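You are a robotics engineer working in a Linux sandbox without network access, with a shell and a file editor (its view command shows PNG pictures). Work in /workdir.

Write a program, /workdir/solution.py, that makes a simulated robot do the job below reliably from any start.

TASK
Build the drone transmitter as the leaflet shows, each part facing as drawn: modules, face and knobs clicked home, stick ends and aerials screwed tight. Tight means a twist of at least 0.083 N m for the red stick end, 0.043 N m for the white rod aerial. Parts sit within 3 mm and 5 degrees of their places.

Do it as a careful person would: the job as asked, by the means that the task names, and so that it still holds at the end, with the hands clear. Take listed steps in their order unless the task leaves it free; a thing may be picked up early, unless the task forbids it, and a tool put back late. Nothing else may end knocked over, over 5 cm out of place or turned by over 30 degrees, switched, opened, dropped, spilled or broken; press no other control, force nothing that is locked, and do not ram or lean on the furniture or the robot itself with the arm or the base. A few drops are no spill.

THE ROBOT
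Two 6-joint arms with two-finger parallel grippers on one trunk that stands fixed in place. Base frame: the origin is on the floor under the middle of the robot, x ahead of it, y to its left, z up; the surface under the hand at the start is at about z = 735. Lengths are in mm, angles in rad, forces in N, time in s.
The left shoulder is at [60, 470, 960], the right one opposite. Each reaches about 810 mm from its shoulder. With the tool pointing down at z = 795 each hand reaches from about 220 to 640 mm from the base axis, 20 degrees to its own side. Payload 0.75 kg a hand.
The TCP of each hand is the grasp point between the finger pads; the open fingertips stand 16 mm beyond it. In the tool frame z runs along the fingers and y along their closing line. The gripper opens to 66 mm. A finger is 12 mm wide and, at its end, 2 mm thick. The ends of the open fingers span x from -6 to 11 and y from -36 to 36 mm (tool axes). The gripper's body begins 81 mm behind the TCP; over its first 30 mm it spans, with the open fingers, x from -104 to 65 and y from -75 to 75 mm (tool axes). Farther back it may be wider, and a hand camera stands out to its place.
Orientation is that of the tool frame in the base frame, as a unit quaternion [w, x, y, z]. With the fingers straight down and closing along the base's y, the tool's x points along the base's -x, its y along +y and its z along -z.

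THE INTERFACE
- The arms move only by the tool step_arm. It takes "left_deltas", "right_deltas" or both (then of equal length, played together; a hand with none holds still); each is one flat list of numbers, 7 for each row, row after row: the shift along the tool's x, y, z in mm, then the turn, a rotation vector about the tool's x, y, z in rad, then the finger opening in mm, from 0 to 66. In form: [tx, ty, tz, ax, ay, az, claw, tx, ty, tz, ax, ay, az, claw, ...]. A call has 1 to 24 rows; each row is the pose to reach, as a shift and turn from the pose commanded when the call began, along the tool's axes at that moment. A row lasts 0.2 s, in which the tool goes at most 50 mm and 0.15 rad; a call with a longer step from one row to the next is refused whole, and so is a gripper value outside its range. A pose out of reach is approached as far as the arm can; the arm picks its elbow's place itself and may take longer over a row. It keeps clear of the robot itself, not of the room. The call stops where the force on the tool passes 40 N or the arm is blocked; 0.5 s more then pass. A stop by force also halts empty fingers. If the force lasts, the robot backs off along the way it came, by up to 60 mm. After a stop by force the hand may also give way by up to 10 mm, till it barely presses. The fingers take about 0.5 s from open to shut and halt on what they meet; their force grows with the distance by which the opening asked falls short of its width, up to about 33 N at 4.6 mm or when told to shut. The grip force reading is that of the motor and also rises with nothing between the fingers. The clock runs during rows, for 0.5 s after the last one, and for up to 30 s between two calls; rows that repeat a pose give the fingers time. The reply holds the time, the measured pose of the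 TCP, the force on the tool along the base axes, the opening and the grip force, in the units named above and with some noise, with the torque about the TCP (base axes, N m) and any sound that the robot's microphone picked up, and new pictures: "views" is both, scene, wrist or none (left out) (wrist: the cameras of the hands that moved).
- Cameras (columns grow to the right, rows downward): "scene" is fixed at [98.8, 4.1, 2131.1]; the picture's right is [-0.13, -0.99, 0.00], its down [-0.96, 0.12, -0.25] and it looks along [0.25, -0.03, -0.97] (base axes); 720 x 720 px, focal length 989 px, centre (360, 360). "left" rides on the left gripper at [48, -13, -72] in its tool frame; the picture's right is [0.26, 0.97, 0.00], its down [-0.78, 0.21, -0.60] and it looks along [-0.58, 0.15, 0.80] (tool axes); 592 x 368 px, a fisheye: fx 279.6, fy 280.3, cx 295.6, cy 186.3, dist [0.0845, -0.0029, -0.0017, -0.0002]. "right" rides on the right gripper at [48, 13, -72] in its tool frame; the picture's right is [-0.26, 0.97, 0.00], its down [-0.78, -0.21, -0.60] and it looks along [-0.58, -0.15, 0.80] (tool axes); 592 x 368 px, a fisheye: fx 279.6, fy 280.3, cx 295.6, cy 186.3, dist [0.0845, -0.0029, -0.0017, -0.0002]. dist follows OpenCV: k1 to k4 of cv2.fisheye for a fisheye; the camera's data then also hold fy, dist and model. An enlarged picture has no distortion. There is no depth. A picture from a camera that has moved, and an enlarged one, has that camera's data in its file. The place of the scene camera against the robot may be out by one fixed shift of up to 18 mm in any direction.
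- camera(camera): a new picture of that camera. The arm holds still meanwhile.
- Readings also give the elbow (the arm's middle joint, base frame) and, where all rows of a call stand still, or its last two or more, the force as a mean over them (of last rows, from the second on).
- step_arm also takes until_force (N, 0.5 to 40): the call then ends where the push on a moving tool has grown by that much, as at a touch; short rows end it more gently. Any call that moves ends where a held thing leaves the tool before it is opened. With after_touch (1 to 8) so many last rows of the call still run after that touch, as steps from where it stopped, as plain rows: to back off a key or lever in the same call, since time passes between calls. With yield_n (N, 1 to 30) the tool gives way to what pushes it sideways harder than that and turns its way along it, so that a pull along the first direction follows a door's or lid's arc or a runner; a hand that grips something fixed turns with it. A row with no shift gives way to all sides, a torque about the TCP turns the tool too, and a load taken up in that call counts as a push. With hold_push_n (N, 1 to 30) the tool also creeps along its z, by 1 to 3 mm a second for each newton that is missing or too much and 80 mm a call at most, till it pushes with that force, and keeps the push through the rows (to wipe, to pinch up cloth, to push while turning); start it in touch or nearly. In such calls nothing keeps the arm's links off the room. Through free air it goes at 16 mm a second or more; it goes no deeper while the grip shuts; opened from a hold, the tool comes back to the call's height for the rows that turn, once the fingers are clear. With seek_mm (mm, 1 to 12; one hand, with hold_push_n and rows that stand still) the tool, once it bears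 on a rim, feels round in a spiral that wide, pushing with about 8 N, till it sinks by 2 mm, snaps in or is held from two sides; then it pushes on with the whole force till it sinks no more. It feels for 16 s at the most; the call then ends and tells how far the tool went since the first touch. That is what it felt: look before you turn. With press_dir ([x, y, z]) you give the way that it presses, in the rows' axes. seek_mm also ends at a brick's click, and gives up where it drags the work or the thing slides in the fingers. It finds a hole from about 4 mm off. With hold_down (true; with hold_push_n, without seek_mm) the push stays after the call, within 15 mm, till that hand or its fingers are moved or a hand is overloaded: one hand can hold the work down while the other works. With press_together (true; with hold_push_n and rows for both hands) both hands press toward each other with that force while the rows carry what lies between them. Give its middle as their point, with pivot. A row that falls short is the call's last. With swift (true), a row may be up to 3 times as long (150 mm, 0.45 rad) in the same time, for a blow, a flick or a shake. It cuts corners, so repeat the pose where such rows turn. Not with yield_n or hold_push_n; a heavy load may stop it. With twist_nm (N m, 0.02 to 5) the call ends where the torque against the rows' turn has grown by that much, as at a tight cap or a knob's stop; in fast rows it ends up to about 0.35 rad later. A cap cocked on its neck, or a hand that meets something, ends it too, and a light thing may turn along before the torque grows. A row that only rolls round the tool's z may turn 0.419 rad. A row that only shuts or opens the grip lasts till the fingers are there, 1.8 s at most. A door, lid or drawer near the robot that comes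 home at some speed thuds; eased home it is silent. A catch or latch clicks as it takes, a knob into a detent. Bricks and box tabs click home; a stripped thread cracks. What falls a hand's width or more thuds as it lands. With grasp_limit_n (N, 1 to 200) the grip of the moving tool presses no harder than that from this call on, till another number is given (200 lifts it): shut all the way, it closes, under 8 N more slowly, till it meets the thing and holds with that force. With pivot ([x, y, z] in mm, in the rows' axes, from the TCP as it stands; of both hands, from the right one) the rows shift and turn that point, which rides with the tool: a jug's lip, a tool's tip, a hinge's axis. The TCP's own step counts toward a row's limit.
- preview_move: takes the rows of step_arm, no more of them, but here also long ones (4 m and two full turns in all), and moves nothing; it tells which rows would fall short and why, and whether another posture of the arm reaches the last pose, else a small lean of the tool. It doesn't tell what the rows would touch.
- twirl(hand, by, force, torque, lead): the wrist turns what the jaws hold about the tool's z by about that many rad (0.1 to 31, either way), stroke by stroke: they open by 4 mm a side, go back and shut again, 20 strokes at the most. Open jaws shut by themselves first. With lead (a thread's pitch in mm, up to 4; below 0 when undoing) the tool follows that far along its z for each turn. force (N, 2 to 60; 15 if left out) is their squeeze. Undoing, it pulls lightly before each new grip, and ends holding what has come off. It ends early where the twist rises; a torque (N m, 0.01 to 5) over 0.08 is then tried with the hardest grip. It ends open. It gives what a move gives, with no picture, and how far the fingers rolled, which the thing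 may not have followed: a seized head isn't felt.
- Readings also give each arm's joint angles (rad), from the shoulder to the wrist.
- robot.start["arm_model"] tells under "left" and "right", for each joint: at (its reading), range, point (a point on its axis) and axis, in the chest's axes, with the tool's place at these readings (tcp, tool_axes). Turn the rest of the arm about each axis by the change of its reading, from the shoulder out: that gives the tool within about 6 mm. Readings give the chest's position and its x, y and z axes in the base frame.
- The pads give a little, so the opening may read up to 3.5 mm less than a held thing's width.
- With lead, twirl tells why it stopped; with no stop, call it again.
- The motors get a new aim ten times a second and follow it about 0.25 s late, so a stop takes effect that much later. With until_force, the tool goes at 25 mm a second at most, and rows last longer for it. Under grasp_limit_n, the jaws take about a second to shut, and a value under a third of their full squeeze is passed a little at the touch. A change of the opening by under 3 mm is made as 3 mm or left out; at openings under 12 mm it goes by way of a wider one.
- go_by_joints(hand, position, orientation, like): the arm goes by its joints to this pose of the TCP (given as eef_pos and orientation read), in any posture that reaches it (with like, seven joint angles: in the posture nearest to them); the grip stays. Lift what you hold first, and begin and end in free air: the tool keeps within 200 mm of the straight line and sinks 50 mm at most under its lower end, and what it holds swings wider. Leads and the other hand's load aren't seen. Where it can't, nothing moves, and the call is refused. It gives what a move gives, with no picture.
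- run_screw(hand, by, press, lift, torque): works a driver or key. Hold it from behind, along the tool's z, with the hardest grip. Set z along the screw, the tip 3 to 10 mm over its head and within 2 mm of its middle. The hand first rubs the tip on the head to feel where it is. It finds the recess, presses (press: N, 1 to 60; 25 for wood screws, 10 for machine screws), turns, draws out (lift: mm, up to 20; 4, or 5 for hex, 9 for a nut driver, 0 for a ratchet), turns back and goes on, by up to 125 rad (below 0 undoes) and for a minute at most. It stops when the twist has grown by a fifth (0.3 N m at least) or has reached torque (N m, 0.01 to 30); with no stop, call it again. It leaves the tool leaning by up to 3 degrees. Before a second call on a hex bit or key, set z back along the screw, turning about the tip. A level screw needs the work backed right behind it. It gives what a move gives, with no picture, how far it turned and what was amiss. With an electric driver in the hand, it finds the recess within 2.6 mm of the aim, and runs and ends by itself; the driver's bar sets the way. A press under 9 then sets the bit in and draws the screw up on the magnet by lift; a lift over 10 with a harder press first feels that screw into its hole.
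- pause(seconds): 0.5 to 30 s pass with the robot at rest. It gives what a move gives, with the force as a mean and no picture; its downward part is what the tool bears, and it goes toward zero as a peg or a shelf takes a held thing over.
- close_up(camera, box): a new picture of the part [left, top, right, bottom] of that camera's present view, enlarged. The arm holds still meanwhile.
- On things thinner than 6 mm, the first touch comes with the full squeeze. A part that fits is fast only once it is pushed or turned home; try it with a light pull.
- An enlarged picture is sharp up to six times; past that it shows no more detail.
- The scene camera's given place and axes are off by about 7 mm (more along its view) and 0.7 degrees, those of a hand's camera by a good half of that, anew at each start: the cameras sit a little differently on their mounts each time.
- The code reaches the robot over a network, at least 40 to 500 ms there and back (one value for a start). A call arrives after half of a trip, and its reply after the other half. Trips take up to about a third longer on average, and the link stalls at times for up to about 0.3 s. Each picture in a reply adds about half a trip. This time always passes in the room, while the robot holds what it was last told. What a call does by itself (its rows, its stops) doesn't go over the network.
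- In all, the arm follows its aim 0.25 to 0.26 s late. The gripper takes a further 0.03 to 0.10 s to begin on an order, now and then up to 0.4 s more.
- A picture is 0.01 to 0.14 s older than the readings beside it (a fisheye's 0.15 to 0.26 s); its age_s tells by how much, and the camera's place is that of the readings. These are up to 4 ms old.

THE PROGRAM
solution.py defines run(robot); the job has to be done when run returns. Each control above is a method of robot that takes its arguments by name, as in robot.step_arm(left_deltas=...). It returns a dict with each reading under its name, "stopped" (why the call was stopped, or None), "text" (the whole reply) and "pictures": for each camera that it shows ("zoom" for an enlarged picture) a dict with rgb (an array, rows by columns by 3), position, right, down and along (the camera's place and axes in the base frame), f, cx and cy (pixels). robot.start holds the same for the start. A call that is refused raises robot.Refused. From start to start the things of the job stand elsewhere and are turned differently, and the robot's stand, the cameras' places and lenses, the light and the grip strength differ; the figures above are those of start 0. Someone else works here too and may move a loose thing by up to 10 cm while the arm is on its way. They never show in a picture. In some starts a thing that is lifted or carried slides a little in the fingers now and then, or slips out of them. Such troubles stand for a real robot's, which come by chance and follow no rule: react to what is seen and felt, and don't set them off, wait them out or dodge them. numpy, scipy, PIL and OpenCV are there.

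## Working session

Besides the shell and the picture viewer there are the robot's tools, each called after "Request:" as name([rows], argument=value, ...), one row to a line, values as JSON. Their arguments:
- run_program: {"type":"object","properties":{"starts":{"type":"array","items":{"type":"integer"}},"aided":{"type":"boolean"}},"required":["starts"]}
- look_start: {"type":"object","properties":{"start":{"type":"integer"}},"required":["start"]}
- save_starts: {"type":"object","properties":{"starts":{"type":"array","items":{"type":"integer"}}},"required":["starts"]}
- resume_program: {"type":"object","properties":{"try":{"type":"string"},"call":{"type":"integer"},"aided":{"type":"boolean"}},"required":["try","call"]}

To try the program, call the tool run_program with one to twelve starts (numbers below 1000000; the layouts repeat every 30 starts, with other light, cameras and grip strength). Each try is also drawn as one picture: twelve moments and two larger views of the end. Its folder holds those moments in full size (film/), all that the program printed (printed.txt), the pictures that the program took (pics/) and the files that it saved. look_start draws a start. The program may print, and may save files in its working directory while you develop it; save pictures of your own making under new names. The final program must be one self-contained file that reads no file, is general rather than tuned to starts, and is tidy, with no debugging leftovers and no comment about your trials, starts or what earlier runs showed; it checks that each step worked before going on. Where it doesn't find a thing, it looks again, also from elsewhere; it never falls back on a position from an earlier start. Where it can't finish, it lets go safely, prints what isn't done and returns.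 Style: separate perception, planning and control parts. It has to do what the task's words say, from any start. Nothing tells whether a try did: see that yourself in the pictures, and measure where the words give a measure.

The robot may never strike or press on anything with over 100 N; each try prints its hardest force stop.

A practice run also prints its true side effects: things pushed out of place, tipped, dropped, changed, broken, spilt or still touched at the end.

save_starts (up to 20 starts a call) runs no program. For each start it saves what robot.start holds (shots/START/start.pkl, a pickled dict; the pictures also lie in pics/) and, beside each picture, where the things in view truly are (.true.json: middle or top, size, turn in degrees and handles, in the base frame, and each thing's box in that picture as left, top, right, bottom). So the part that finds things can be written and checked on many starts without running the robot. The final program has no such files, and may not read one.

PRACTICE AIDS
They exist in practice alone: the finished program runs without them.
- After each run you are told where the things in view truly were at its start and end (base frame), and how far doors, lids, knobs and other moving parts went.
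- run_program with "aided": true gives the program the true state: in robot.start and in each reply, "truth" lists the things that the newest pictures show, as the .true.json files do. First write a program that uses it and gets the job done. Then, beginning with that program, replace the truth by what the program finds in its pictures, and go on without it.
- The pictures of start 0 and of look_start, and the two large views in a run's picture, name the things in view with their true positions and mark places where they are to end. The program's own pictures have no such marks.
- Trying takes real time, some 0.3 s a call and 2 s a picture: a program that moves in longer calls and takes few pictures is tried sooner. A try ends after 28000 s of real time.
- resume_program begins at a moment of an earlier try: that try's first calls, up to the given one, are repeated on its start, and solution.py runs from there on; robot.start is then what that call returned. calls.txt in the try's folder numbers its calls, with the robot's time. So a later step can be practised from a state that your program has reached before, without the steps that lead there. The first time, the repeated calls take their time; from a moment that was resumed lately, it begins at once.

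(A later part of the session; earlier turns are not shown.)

View /tmp/m.png

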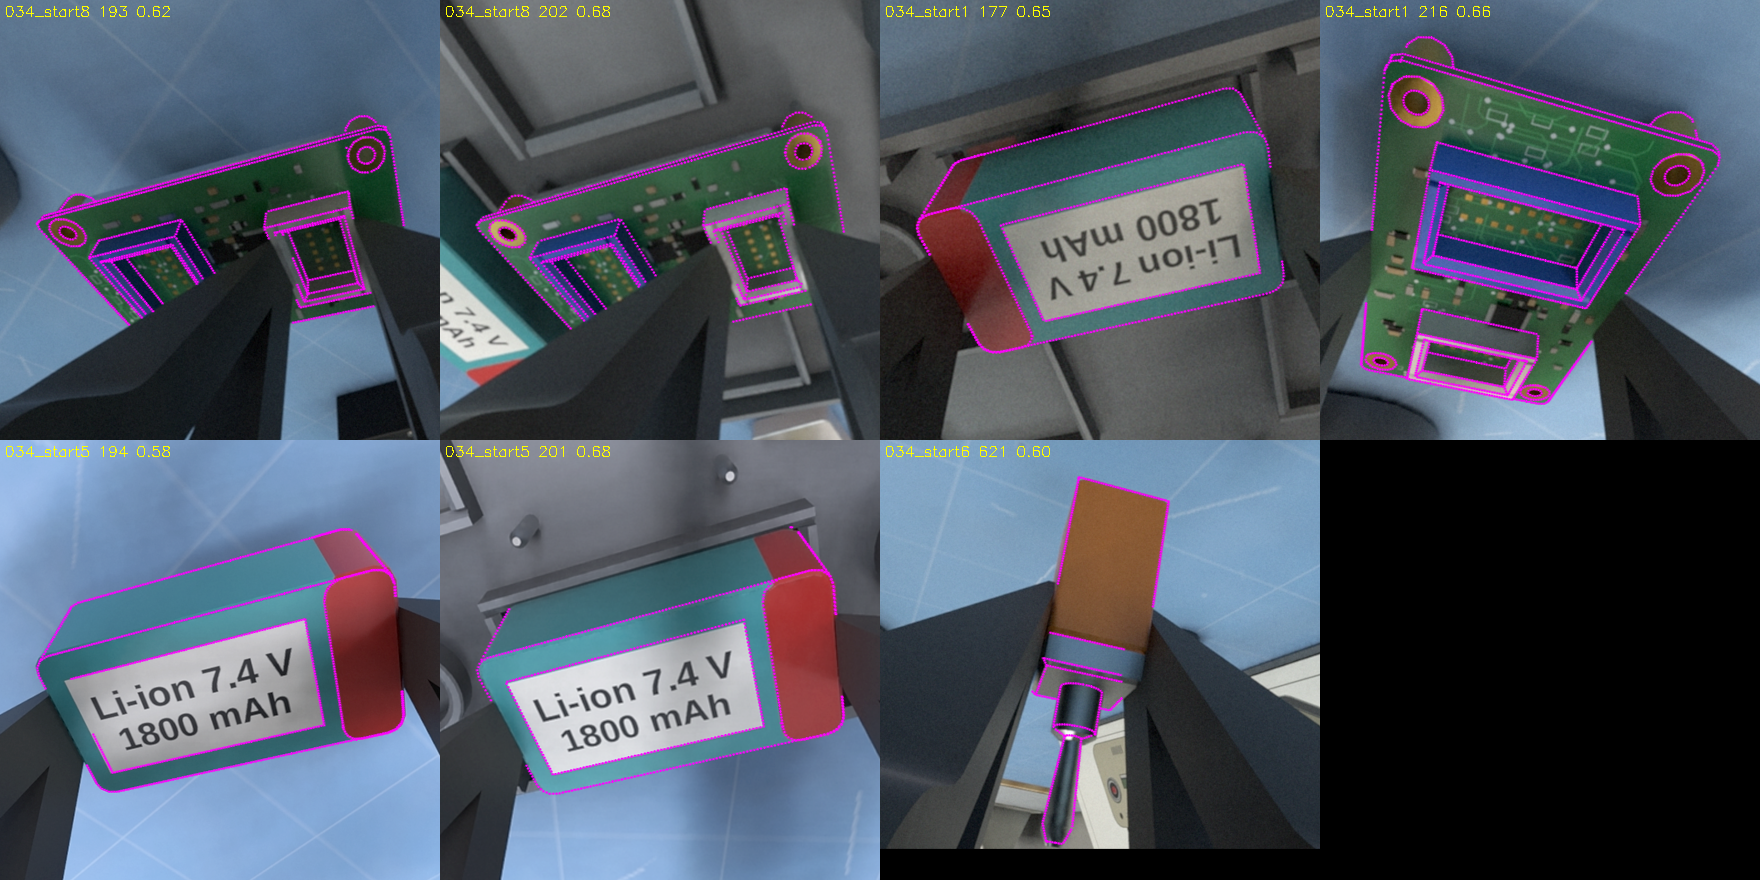

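```bash
cd /workdir; cat src/42_colours.py; sed -n 1,14p src/25_parts.py | head -5; cat src/30_view.py; sed -n 1,75p src/20_mesh.py
```

```text
# =============================================================================
# Perception: telling things apart by their colours
# =============================================================================

SWATCH, SWATCH_REACH = 56, 7
COLOUR_SPREAD = np.array([0.22, 0.11, 0.06], np.float32)


def appearances():
    """Each material's colours against the mat's, upright and level, under a few lights."""
    upright = np.array([0.38, 0.46, 0.57])
    lights = np.array([[upright * 0.7, upright, upright * 1.3, (upright + 1) / 2], [[0.7] * 3, [1] * 3, [1] * 3, [1] * 3]])
    glare = np.array([[0, 0, 0, 0], [0, 0, 0.12, 0.4]])[..., None] * SHINE[:, None, None, None]
    colours = ALBEDO[:, None, None] * lights
    colours = np.log(colours + (255 - colours) * np.minimum(glare, 1) + 8) - np.log(ALBEDO[MATERIAL["mat"]] + 8)
    return (colours @ CHANNELS.T).reshape(-1, 4, 3).astype(np.float32)


APPEARANCES = appearances()


class Swatch:
    """A coarse copy of a part of a view, with the gain in likelihood if a pixel shows some material."""

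    def __init__(self, view, points, others=()):
        self.view = view
        pixels = view.project(points)
        self.step = max((pixels.max(0) - pixels.min(0)).max() / SWATCH, 1.0)
        self.middle = (pixels.max(0) + pixels.min(0)) / 2
        grid = self.middle + self.step * (np.indices((SWATCH, SWATCH)).transpose(2, 1, 0) - (SWATCH - 1) / 2)
        self.rays = view.rays(grid.reshape(-1, 2))
        colours = (sample(view.colour, grid).reshape(-1, 3) - view.mat_colour).astype(np.float32)
        a, b = APPEARANCES / COLOUR_SPREAD, colours / COLOUR_SPREAD
        distance = ((a ** 2).sum(2)[..., None] - 2 * a @ b.T).min(1) + (b ** 2).sum(1)
        self.likelihood = -np.log1p(np.minimum(distance, 60) / 3)
        self.depth, behind = np.full(len(self.rays), np.inf), np.full(len(self.rays), 2 * MATERIAL["mat"] + 1)
        for other in others:
            index, depth, label = self.draw(other, np.eye(4))
            self.depth[index], behind[index] = depth, label
        self.open = view.inside(grid.reshape(-1, 2)) & np.isinf(cast(view.hand.quads, self.rays)[0])
        self.open &= np.isfinite(self.depth) | ~off_mat(view, grid.reshape(-1, 2))
        self.gain = (self.likelihood - self.likelihood[behind, np.arange(len(behind))]) * self.open

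    def draw(self, mesh, T):
        """The pixels in which a mesh would show, with their depths and labels."""
        quads = apply(inverse(self.view.T) @ T, mesh.quads)
        flat = (quads[..., :2] / np.maximum(quads[..., 2:], 1)).reshape(-1, 2)
        index = np.flatnonzero((self.rays[:, :2] >= flat.min(0)).all(1) & (self.rays[:, :2] <= flat.max(0)).all(1))
        depth, face = cast(quads, self.rays[index])
        front = depth < self.depth[index]
        face = face[front]
        return index[front], depth[front], 2 * mesh.material[face] + (mesh.normals[face] @ T[2, :3] > 0.7)

    def merit(self, mesh, T):
        """The sum of the gains where a mesh shows, and the number of those pixels."""
        index, _, label = self.draw(mesh, T)
        return self.gain[label, index].sum(), self.open[index].sum()

    @cached_property
    def padded(self):
        return np.pad(self.gain.reshape(-1, SWATCH, SWATCH), ((0, 0),) + ((SWATCH_REACH,) * 2,) * 2).ravel()

    def best_shift(self, mesh, T):
        """The greatest merit when a mesh is slid level by a few pixels, and its pose then."""
        index, _, label = self.draw(mesh, T)
        thin, side = 1 + len(index) // 500, SWATCH + 2 * SWATCH_REACH
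        shifts = np.indices((2 * SWATCH_REACH + 1,) * 2).reshape(2, -1)
        places = (label * side + index // SWATCH) * side + index % SWATCH
        merits = self.padded[places[::thin] + (shifts[1] * side + shifts[0])[:, None]].sum(1) * thin
        middle = apply(T, (mesh.low + mesh.high) / 2)
        pixel = self.view.project(middle) + self.step * (shifts[:, merits.argmax()] - SWATCH_REACH)
        return merits.max(), shifted(T, self.view.on_plane(pixel[None], middle[2])[0] - middle)


def pocket(half_x, half_y, floor, rim, wall, chamfer, material):
    profile = [(wall, floor), (wall, rim), (chamfer, rim), (0, rim - chamfer), (0, floor)]
    return prism(half_x, half_y, profile, material)

# =============================================================================
# Perception: pictures, and the camera's true place from the grid of the mat
# =============================================================================

GRID_PITCH = 50.0
CHANNELS = np.array([[1 / 3, 1 / 3, 1 / 3], [1, 0, -1], [0, 1, -1]])


class View:
    """An undistorted picture. T is the camera's pose, first as read, then as located."""

    def __init__(self, picture, usual_mat=(4.9, -0.65, -0.3)):
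        self.rgb = picture["rgb"]
        self.f = float(picture["f"])
        self.centre = np.array([picture["cx"], picture["cy"]], float) - 0.5
        u, _, vt = np.linalg.svd(np.array([picture["right"], picture["down"], picture["along"]], float).T)
        self.read = pose(picture["position"], u @ vt)
        self.T, self.usual_mat = self.read, np.array(usual_mat)
        self.size = np.array(self.rgb.shape[1::-1])
        self.hand = None  # mesh of the fingers, in the camera's frame
        self.mat_map = np.ones((1, 1), bool)  # where on the table the mat lies
        self.tone = np.log(cv2.GaussianBlur(self.rgb.astype(np.float32), (0, 0), 0.8) + 25)

    @cached_property
    def colour(self):
        """Each pixel's brightness, redness and greenness against blue, on a log scale."""
        smooth = np.log(cv2.GaussianBlur(self.rgb.astype(np.float32), (0, 0), 1.3) + 8)
        return cv2.transform(smooth, CHANNELS)

    @cached_property
    def mat_colour(self):
        bright, red, green = self.colour[::4, ::4].reshape(-1, 3).T
        likely = (red < -0.3) & (red > -1.1) & (green < -0.08) & (green > -0.5) & (bright > np.log(55))
        if likely.mean() < 0.25:
            return self.usual_mat
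        return np.array([np.median(channel[likely]) for channel in (bright, red, green)])

    @cached_property
    def mat(self):
        bright, red, green = cv2.split(self.colour - self.mat_colour.astype(np.float32))
        return (np.abs(red) < 0.22) & (np.abs(green - 0.45 * red) < 0.08) & (bright > -0.8)

    def local(self, points):
        return (np.asarray(points, float) - self.T[:3, 3]) @ self.T[:3, :3]

    def pixels(self, local):
        return self.f * local[..., :2] / np.maximum(local[..., 2:], 1.0) + self.centre

    def project(self, points):
        return self.pixels(self.local(points))

    def rays(self, pixels):
        return np.c_[(pixels - self.centre) / self.f, np.ones(len(pixels))]

    def on_plane(self, pixels, z=TABLE_Z):
        rays = self.rays(pixels) @ self.T[:3, :3].T
        return self.T[:3, 3] + rays * ((z - self.T[2, 3]) / np.minimum(rays[:, 2], -1e-3))[:, None]

    def inside(self, pixels, margin=0):
        return ((pixels >= margin) & (pixels <= self.size - 1 - margin)).all(-1)


def sample(image, pixels):
    """Bilinear values of an image at pixels of shape (n, m, 2)."""
    return cv2.remap(image, pixels.astype(np.float32), None, cv2.INTER_LINEAR, borderMode=cv2.BORDER_REPLICATE)


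def cast(quads, rays):
    """Depth and index of the first quad (camera frame) that each ray meets; inf and -1 for none."""
    depth, index = np.full(len(rays), np.inf), np.full(len(rays), -1)
    normals = np.cross(quads[:, 2] - quads[:, 0], quads[:, 3] - quads[:, 1])
    offsets = (normals * quads[:, 0]).sum(1)
    if len(rays) == 0:
        return depth, index
    flat = quads[..., :2] / np.maximum(quads[..., 2:], 1e-3)
    low, high = flat.min(1), flat.max(1)
    facing = (offsets < 0) & (quads[..., 2].max(1) > 0)
    order = np.argsort(rays[:, 1])
    for part in np.array_split(order, 1 + len(rays) // 400):
        r = rays[part].astype(np.float32)
        near = np.flatnonzero(facing & (low <= r[:, :2].max(0)).all(1) & (high >= r[:, :2].min(0)).all(1))
        if len(near) == 0:
            continue
        corners = quads[near].transpose(1, 0, 2)
        walls = np.cross(corners, np.roll(corners, -1, 0)).astype(np.float32)
        hit = r @ walls[0].T <= 0
        for wall in walls[1:]:
            hit &= r @ wall.T <= 0
        i, j = np.nonzero(hit)
        i, j = part[i], near[j]
        along = offsets[j] / np.minimum((normals[j] * rays[i]).sum(1), -1e-9)
        far_first = np.argsort(-along)
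        depth[i[far_first]], index[i[far_first]] = along[far_first], j[far_first]
    return depth, index


# =============================================================================
# Shapes
# =============================================================================

# The colour of each material's level faces, under a light that makes the mat look as given.
COLOURS = {
    "mat": (112, 148, 190), "grey": (108, 110, 116), "cream": (234, 232, 215),
    "black": (39, 38, 39), "dark": (85, 86, 90), "red": (208, 91, 89),
    "ruby": (154, 29, 33), "teal": (106, 182, 191), "white": (245, 245, 245),
    "green": (52, 100, 66), "label": (80, 140, 105), "blue": (60, 95, 200),
    "lcd": (128, 145, 112), "orange": (250, 130, 75), "yellow": (250, 215, 65),
    "brass": (187, 149, 69), "steel": (190, 190, 194), "bore": (61, 11, 15),
    "open": (80, 105, 135), "finger": (35, 37, 42),
}
MATERIAL = {name: index for index, name in enumerate(COLOURS)}
ALBEDO = np.array(list(COLOURS.values()), np.float32)
SHINE = np.array([{"mat": 0, "open": 0, "brass": 2, "steel": 2.5}.get(name, 1) for name in COLOURS])


class Mesh:
    """Flat quads with a material each, and the edges between them."""

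    def __init__(self, quads, material, edges, sides, crease):
        self.quads, self.material = quads, material
        self.edges, self.sides, self.crease = edges, sides, crease
        cross = np.cross(quads[:, 2] - quads[:, 0], quads[:, 3] - quads[:, 1])
        self.normals, self.areas = unit(cross), norm(cross) / 2
        corners = quads.reshape(-1, 3)
        self.low, self.high = corners.min(0), corners.max(0)

    def moved(self, T):
        return Mesh(apply(T, self.quads), self.material, apply(T, self.edges), self.sides, self.crease)

    def at(self, x=0.0, y=0.0, z=0.0):
        return self.moved(pose((x, y, z)))

    def surface(self, spacing):
        """Points all over the quads, at most spacing apart."""
        points = []
        for a, b, c, d in self.quads:
            u = np.linspace(0, 1, 2 + int(max(norm(b - a), norm(c - d)) / spacing))[:, None, None]
            v = np.linspace(0, 1, 2 + int(max(norm(d - a), norm(c - b)) / spacing))[None, :, None]
            points.append(((a + u * (b - a)) * (1 - v) + (d + u * (c - d)) * v).reshape(-1, 3))
        points = np.concatenate(points)
        return points[np.unique(np.round(points / (0.6 * spacing)), axis=0, return_index=True)[1]]


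def join(*meshes):
    first = np.cumsum([0] + [len(m.quads) for m in meshes])
    return Mesh(np.concatenate([m.quads for m in meshes]), np.concatenate([m.material for m in meshes]),
                np.concatenate([m.edges for m in meshes]),
                np.concatenate([m.sides + n for m, n in zip(meshes, first)]),
                np.concatenate([m.crease for m in meshes]))


def loft(rings, materials, bottom=None, top=None):
    """A skin through rings of points (anticlockwise, outside first), with optional caps."""
    rings = np.asarray(rings, float)
    count, n = rings.shape[:2]
    i, j = np.arange(n), np.roll(np.arange(n), -1)
    quads = [np.stack([a[i], a[j], b[j], b[i]], 1) for a, b in zip(rings, rings[1:])]
    names = [name for name in materials for _ in i]
    bands = [band * n + i for band in range(count - 1)]
    ends = []
    for name, ring, band in ((bottom, rings[0][::-1], 0), (top, rings[-1], -1)):
        if name is None:
            ends.append(bands[band] if bands else np.zeros(n, int))
            continue
        ends.append(np.full(n, len(names)))
        k = np.arange(n // 2 - 1)
        quads.append(np.stack([ring[k], ring[k + 1], ring[n - 2 - k], ring[n - 1 - k]], 1))
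        names += [name] * len(k)
    faces = [ends[0]] + bands + [ends[1]]
    edges = [np.stack([ring[i], ring[j]], 1) for ring in rings]
```

```bash
cd /workdir; ls; wc -l src/*
```

```text
dev
pics
runs
shots
solution.py
src
start0
    17 src/00_head.py
    83 src/10_geometry.py
   165 src/15_kinematics.py
   136 src/20_mesh.py
   128 src/25_parts.py
   132 src/27_kinds.py
    96 src/30_view.py
    80 src/35_grid.py
   178 src/40_fit.py
    74 src/42_colours.py
   157 src/45_scene.py
    76 src/47_identify.py
   133 src/60_plan.py
   290 src/62_grasps.py
   229 src/70_arm.py
   378 src/75_worker.py
   166 src/80_job.py
  2518 total
```

```bash
cd /workdir; cat src/00_head.py src/70_arm.py
```

```text
"""Builds the drone transmitter of the leaflet with two soft arms.

Sections: geometry, shapes of the parts, perception, planning, control, the job.
Lengths are in mm, angles in rad. A pose is a 4 x 4 matrix.
"""
import itertools
from contextlib import suppress
from dataclasses import dataclass, replace
from functools import cached_property

import cv2
import numpy as np
from scipy.spatial import ConvexHull
from scipy.spatial.transform import Rotation

cv2.setNumThreads(1)



# =============================================================================
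# Control: one arm with its gripper and camera
# =============================================================================

ROW_SHIFT, ROW_TURN, MOST_ROWS = 45.0, 0.135, 24
REST_ROWS = 2  # the arm trails its aim, and a picture is older than its readings
# A joint's aim less its reading: in the middle of its friction, and how much more it takes to slide it.
# The second rows are for each unit of the hand's lever about the shoulder.
DROOP = 1e-3 * np.array([[0.5, -2.4, -4.4, 0, 0, 0], [0, -14.5, -1, 0, 0, 0]])
FRICTION = 1e-3 * np.array([[3, 12.2, 6.5, 3.5, 3.5, 2.5], [0, 5.6, 0, 0, 0, 0]])
GIVE = 1e-3 / np.array([110, 200, 250, 30, 55, 20])  # rad of lead for each N mm of torque
POSE_WEIGHTS = np.array([1, 1, 1, 45, 45, 45])  # mm that count as much as a mm or a rad of error
WIDE_BOX = [86, 0, 506, 368]


class Arm:
    """Moves the tool to true poses in spite of soft joints that stick."""

    def __init__(self, robot, side):
        start = robot.start
        self.robot, self.side = robot, side
        self.chain = Chain(start["arm_model"][side], np.array(start["chest position"]))
        self.lens = start["pictures"][side]
        self.calibration = Calibration(self.chain, self.joints_read(start))
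        self.clicked = False  # whether something has been heard to snap home
        self.read(start)
        self.mount = self.stated_mount = inverse(self.chain.forward(self.q)) @ View(self.lens).read
        self.load, self.grasp = None, None  # the thing in the fingers, and its pose in the tool's frame
        self.bias = np.zeros(6)  # what the joints have lately needed beyond their usual lead
        self.aim, self.aim_known = self.aim_for(self.q), False  # the joints as commanded
        self.opening = FULL_GAP
        self.failures = []  # poses of the tool at which something went wrong
        self.mat_colour = View(self.lens).mat_colour

    @property
    def q(self):
        return self.calibration.q

    @property
    def tool(self):
        return self.calibration.tool(self.q)

    def joints_read(self, reply):
        w, x, y, z = reply[self.side + "_orientation"]
        return self.chain.refine(np.array(reply[self.side + "_joint angles"])[MOVING_JOINTS] * self.chain.signs,
                                 pose(reply[self.side + "_eef_pos"], Rotation.from_quat([x, y, z, w]).as_matrix()))

    def read(self, reply):
        self.reply = reply
        self.gap = reply[self.side + "_finger_gap"]
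        self.force = np.array(reply[self.side + "_contact_force"])
        self.calibration.track(self.joints_read(reply))
        return self.listen(reply)

    def listen(self, reply):
        self.clicked |= any(line.startswith("heard") and ("snap" in line or "click" in line)
                            for line in reply["text"].splitlines())
        return reply

    def aim_for(self, q, step=0.0):
        """The aim at which the joints end a step at q; those with no step are left in the middle of their friction."""
        lever = (1, self.chain.load(q)[1])
        return q + lever @ DROOP + np.sign(step) * (np.abs(step) > 0.0012) * (lever @ FRICTION) + self.bias

    def fix_aim(self):
        """Commands the present aim as an absolute pose, so that it is known exactly again. For free air only."""
        T, like = self.chain.forward(self.aim), np.zeros(7)
        like[MOVING_JOINTS] = self.aim * self.chain.signs
        with suppress(self.robot.Refused):
            orientation = np.roll(Rotation.from_matrix(T[:3, :3]).as_quat(), 1).tolist()
            self.aim_known = not self.read(self.robot.go_by_joints(
                hand=self.side, position=T[:3, 3].tolist(), orientation=orientation, like=like.tolist()))["stopped"]

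    def send(self, poses, **options):
        """One call with rows through these poses, which are given as the readings give them; False if it fell short."""
        back = inverse(self.chain.forward(self.aim))
        rows = [[*(back @ T)[:3, 3], *rotvec(back @ T), self.opening] for T in poses]
        reply = self.read(self.robot.step_arm(**{self.side + "_deltas": np.ravel(rows).tolist()}, **options))
        done = not reply["stopped"] and not any("out of reach" in name for name in reply)
        self.aim = self.chain.joints(poses[-1]) if done else self.aim_for(self.q)
        self.aim_known &= done
        return done

    def follow(self, aims, pace=1.0, **options):
        """Runs through joint aims in rows that are short enough; False if it was stopped."""
        poses, last = [], self.aim
        for aim in aims:
            step = difference(self.chain.forward(aim), self.chain.forward(last))
            turn = max(norm(step[3:]), np.abs(aim - last).max())
            count = int(1.1 * max(norm(step[:3]) / ROW_SHIFT, turn / ROW_TURN) / pace) + 1
            poses += [self.chain.forward(last + (aim - last) * k / count) for k in range(1, count + 1)]
            last = aim
        poses += poses[-1:] * REST_ROWS
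        return all(self.send(poses[first:first + MOST_ROWS], **options) for first in range(0, len(poses), MOST_ROWS))

    def step_joints(self, step):
        """Moves the joints by a small step, and learns from how far they get."""
        before = self.q
        done = self.follow([self.aim_for(before + step, step)])
        moved = self.q - before
        needed = np.where(np.abs(moved) > 0.002, self.aim - self.aim_for(self.q, moved), 0.004 * np.sign(step))
        self.bias = np.clip(self.bias + 0.35 * needed, -0.008, 0.008)
        return done

    def glide(self, poses, pace=1.0):
        """Moves through true poses of the tool; each joint's aim leads it by its friction."""
        goals = [self.q] + [self.calibration.joints(T) for T in poses]
        self.bias = self.bias / 2
        return self.follow([self.aim_for(goal, goal - last) for last, goal in zip(goals, goals[1:])], pace)

    def miss(self, T, point):
        """The nudge that a point of the tool lacks to its place under the pose T."""
        return difference(T @ pose(point), self.tool @ pose(point))

    def jacobian_at(self, point):
        return carried(self.tool[:3, 3], apply(self.tool, point)) @ self.calibration.jacobian()

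    def settle(self, T, point=(0, 0, FINGERTIP), across=0.6, upright=1.5, turn=0.9 * DEG, yaw=0.9 * DEG, tries=14):
        """Small steps until a point of the tool is in place; the light wrist takes the last of them."""
        weights = POSE_WEIGHTS * (1, 1, 0.3, 1, 1, 1)
        for _ in range(tries):
            miss = self.miss(T, point)
            if norm(miss[:2]) < across and abs(miss[2]) < upright and (np.abs(miss[3:]) < (turn, turn, yaw)).all():
                return True
            J = self.jacobian_at(point)
            step = np.linalg.solve(J.T * weights ** 2 @ J + np.diag([1e3] * 3 + [1] * 3), J.T * weights ** 2 @ miss)
            heavy = J[:, :3] * step[:3]
            sideways = np.abs(step[0]) * norm(J[:2, 0]) > 0.5 * turn * self.chain.hand
            in_plane = abs(miss[2]) > 0.8 * upright or abs(step[1:3].sum() + step[4]) + abs(
                norm(heavy[:2, 1:].sum(1)) / self.chain.hand) > 0.7 * turn
            step[:3] *= np.array([sideways, in_plane, in_plane]) & (np.abs(step[:3]) > 0.0012)
            light = J[:, 3:] * weights[:, None]
            step[3:] = np.linalg.solve(light.T @ light + np.eye(3), light.T @ (weights * (miss - J[:, :3] @ step[:3])))
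            step[3:] *= np.abs(step[3:]) > np.array([0.55 * across / self.chain.hand] * 2 + [0.5 * yaw])
            before = self.q  # DEV
            if not self.step_joints(step):
                break
            log('    settle', miss, 'step', 1000 * step[None], 'got', 1000 * (self.q - before)[None], level=3)  # DEV
        return False

    def press(self, goal, point, most, guided=0.0, enough=lambda: False):
        """Lowers a point of the tool toward its place, pushing with up to so many N where it is held up.

        Waist and elbow rest, and the push is shared out among the joints so that it acts straight down.
        Less than guided mm above its place, it lets the work steer it. Returns how far above its place it stays.
        """
        force, stalls, waits, height = 0.0, 0, 0, -self.miss(goal, point)[2]
        for _ in range(30):
            wanted = self.miss(goal, point) * (height > guided)
            waits = waits + 1 if norm(wanted[:2]) > 0.8 and force < 5 and waits < 2 else 0
            wanted[2], joints = (0, [3, 4, 5]) if waits else (-2, [1, 3, 4, 5])
            J, step = self.jacobian_at(point), np.zeros(6)
            step[joints] = np.linalg.lstsq(J[:, joints] * POSE_WEIGHTS[:, None], wanted * POSE_WEIGHTS, rcond=None)[0]
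            start = self.aim_for(self.q, step) - force * GIVE * J[2]
            stopped = not self.follow([start, start + step])
            sunk, height = height + self.miss(goal, point)[2], -self.miss(goal, point)[2]
            log('  press f %.0f' % force, 'height %.1f' % height, 'miss', self.miss(goal, point), 'F', self.force, 'gap', self.gap, 'wait', waits, level=1)  # DEV
            if not waits:
                stalls = stalls + 1 if force >= most and sunk < 0.3 else 0
                force = np.clip(force + (2 - sunk) * (0.9 if force < 3 else 2.5), -1, most)
            if stopped or enough() or height < -4 or stalls > (height > 1):
                break
        return height

    def wiggle(self):
        """Circles and twists the tool a little while it keeps up its push."""
        angles = np.linspace(0, 4 * np.pi, 17)
        ways = np.c_[np.zeros((17, 3)), np.sin(angles), np.cos(angles), np.sin(1.5 * angles)]
        self.follow(self.aim + 0.022 * np.sin(angles / 4)[:, None] * ways)

    def roll(self, spin, push=0.0):
        """Turns the tool about its own axis till its last joint reads spin, pushing with so many N."""
        start = self.aim_for(self.q) - push * GIVE * self.calibration.jacobian()[2]
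        angles = np.linspace(start[5], spin, int(abs(spin - start[5]) / (0.3 if push else 0.4)) + 2)
        return self.send([self.chain.forward(np.r_[start[:5], angle]) for angle in angles])

    @property
    def twist(self):
        """The torque that holds against a roll of the tool."""
        return -np.array(self.reply[self.side + "_torque"]) @ self.tool[:3, 2]

    def relax(self, **options):
        self.follow([self.aim_for(self.q)], **options)

    def grip(self, opening, **options):
        self.opening = float(np.clip(opening, 0, FULL_GAP))
        self.relax(**options)

    def box_around(self, points, margin):
        """The box in the camera's own wide-angle picture that holds these points."""
        local = apply(inverse(self.tool @ self.mount), points)
        angle = np.arctan2(norm(local[:, :2]), local[:, 2])
        radius = angle * np.polyval([*self.lens["dist"][::-1], 1], angle ** 2) * self.lens["f"]
        pixels = unit(local[:, :2]) * radius[:, None] + (self.lens["cx"], self.lens["cy"])
        size = np.array(self.lens["rgb"].shape[1::-1])
        low, high = np.clip(pixels.min(0) - margin, 0, size), np.clip(pixels.max(0) + margin, 0, size)
        middle, half = np.clip((low + high) / 2, 30, size - 30), max((high - low).max() / 2, 32)
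        return np.r_[np.maximum(middle - half, 0), np.minimum(middle + half, size)].astype(int).tolist()

    def look(self, points=None, margin=12):
        """A wide view, which also improves the calibration, or an enlarged one of some points."""
        box = WIDE_BOX if points is None else self.box_around(points, margin)
        view = View(self.listen(self.robot.close_up(camera=self.side, box=box))["pictures"]["zoom"], self.mat_colour)
        self.calibration.track(self.chain.refine(self.q, view.read @ inverse(self.stated_mount)))
        view.hand = fingers_mesh(self.gap).moved(inverse(self.mount))
        view.T, cov = self.calibration.camera(self.mount)
        view.located = False
        if points is None:
            found = locate_on_grid(view, cov)
            if found:
                self.calibration.learn(self.mount, *found)
                view.T, view.located, self.mat_colour = self.tool @ self.mount, True, view.mat_colour
        if self.load:
            self.load.T = self.tool @ self.grasp
        return view

    def find_mount(self):
        """Sets the camera's true place on the gripper by the outline of the fingers; True if it is sure."""
        view = View(self.robot.close_up(camera=self.side, box=WIDE_BOX)["pictures"]["zoom"])
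        view.T = self.stated_mount
        fingers, best = fingers_mesh(self.gap), Estimate(np.eye(4), None)
        for shift in (0, -5, 5, 0):
            start = pose(best.T[:3, 3] + EZ * shift)
            found = fit(view, fingers, within(start, 3.5, 0.005), least_contrast=0.6)
            best = max(best, found, key=lambda estimate: estimate.support)
        self.mount = inverse(best.T) @ self.stated_mount
        return best.support > 0.7
```

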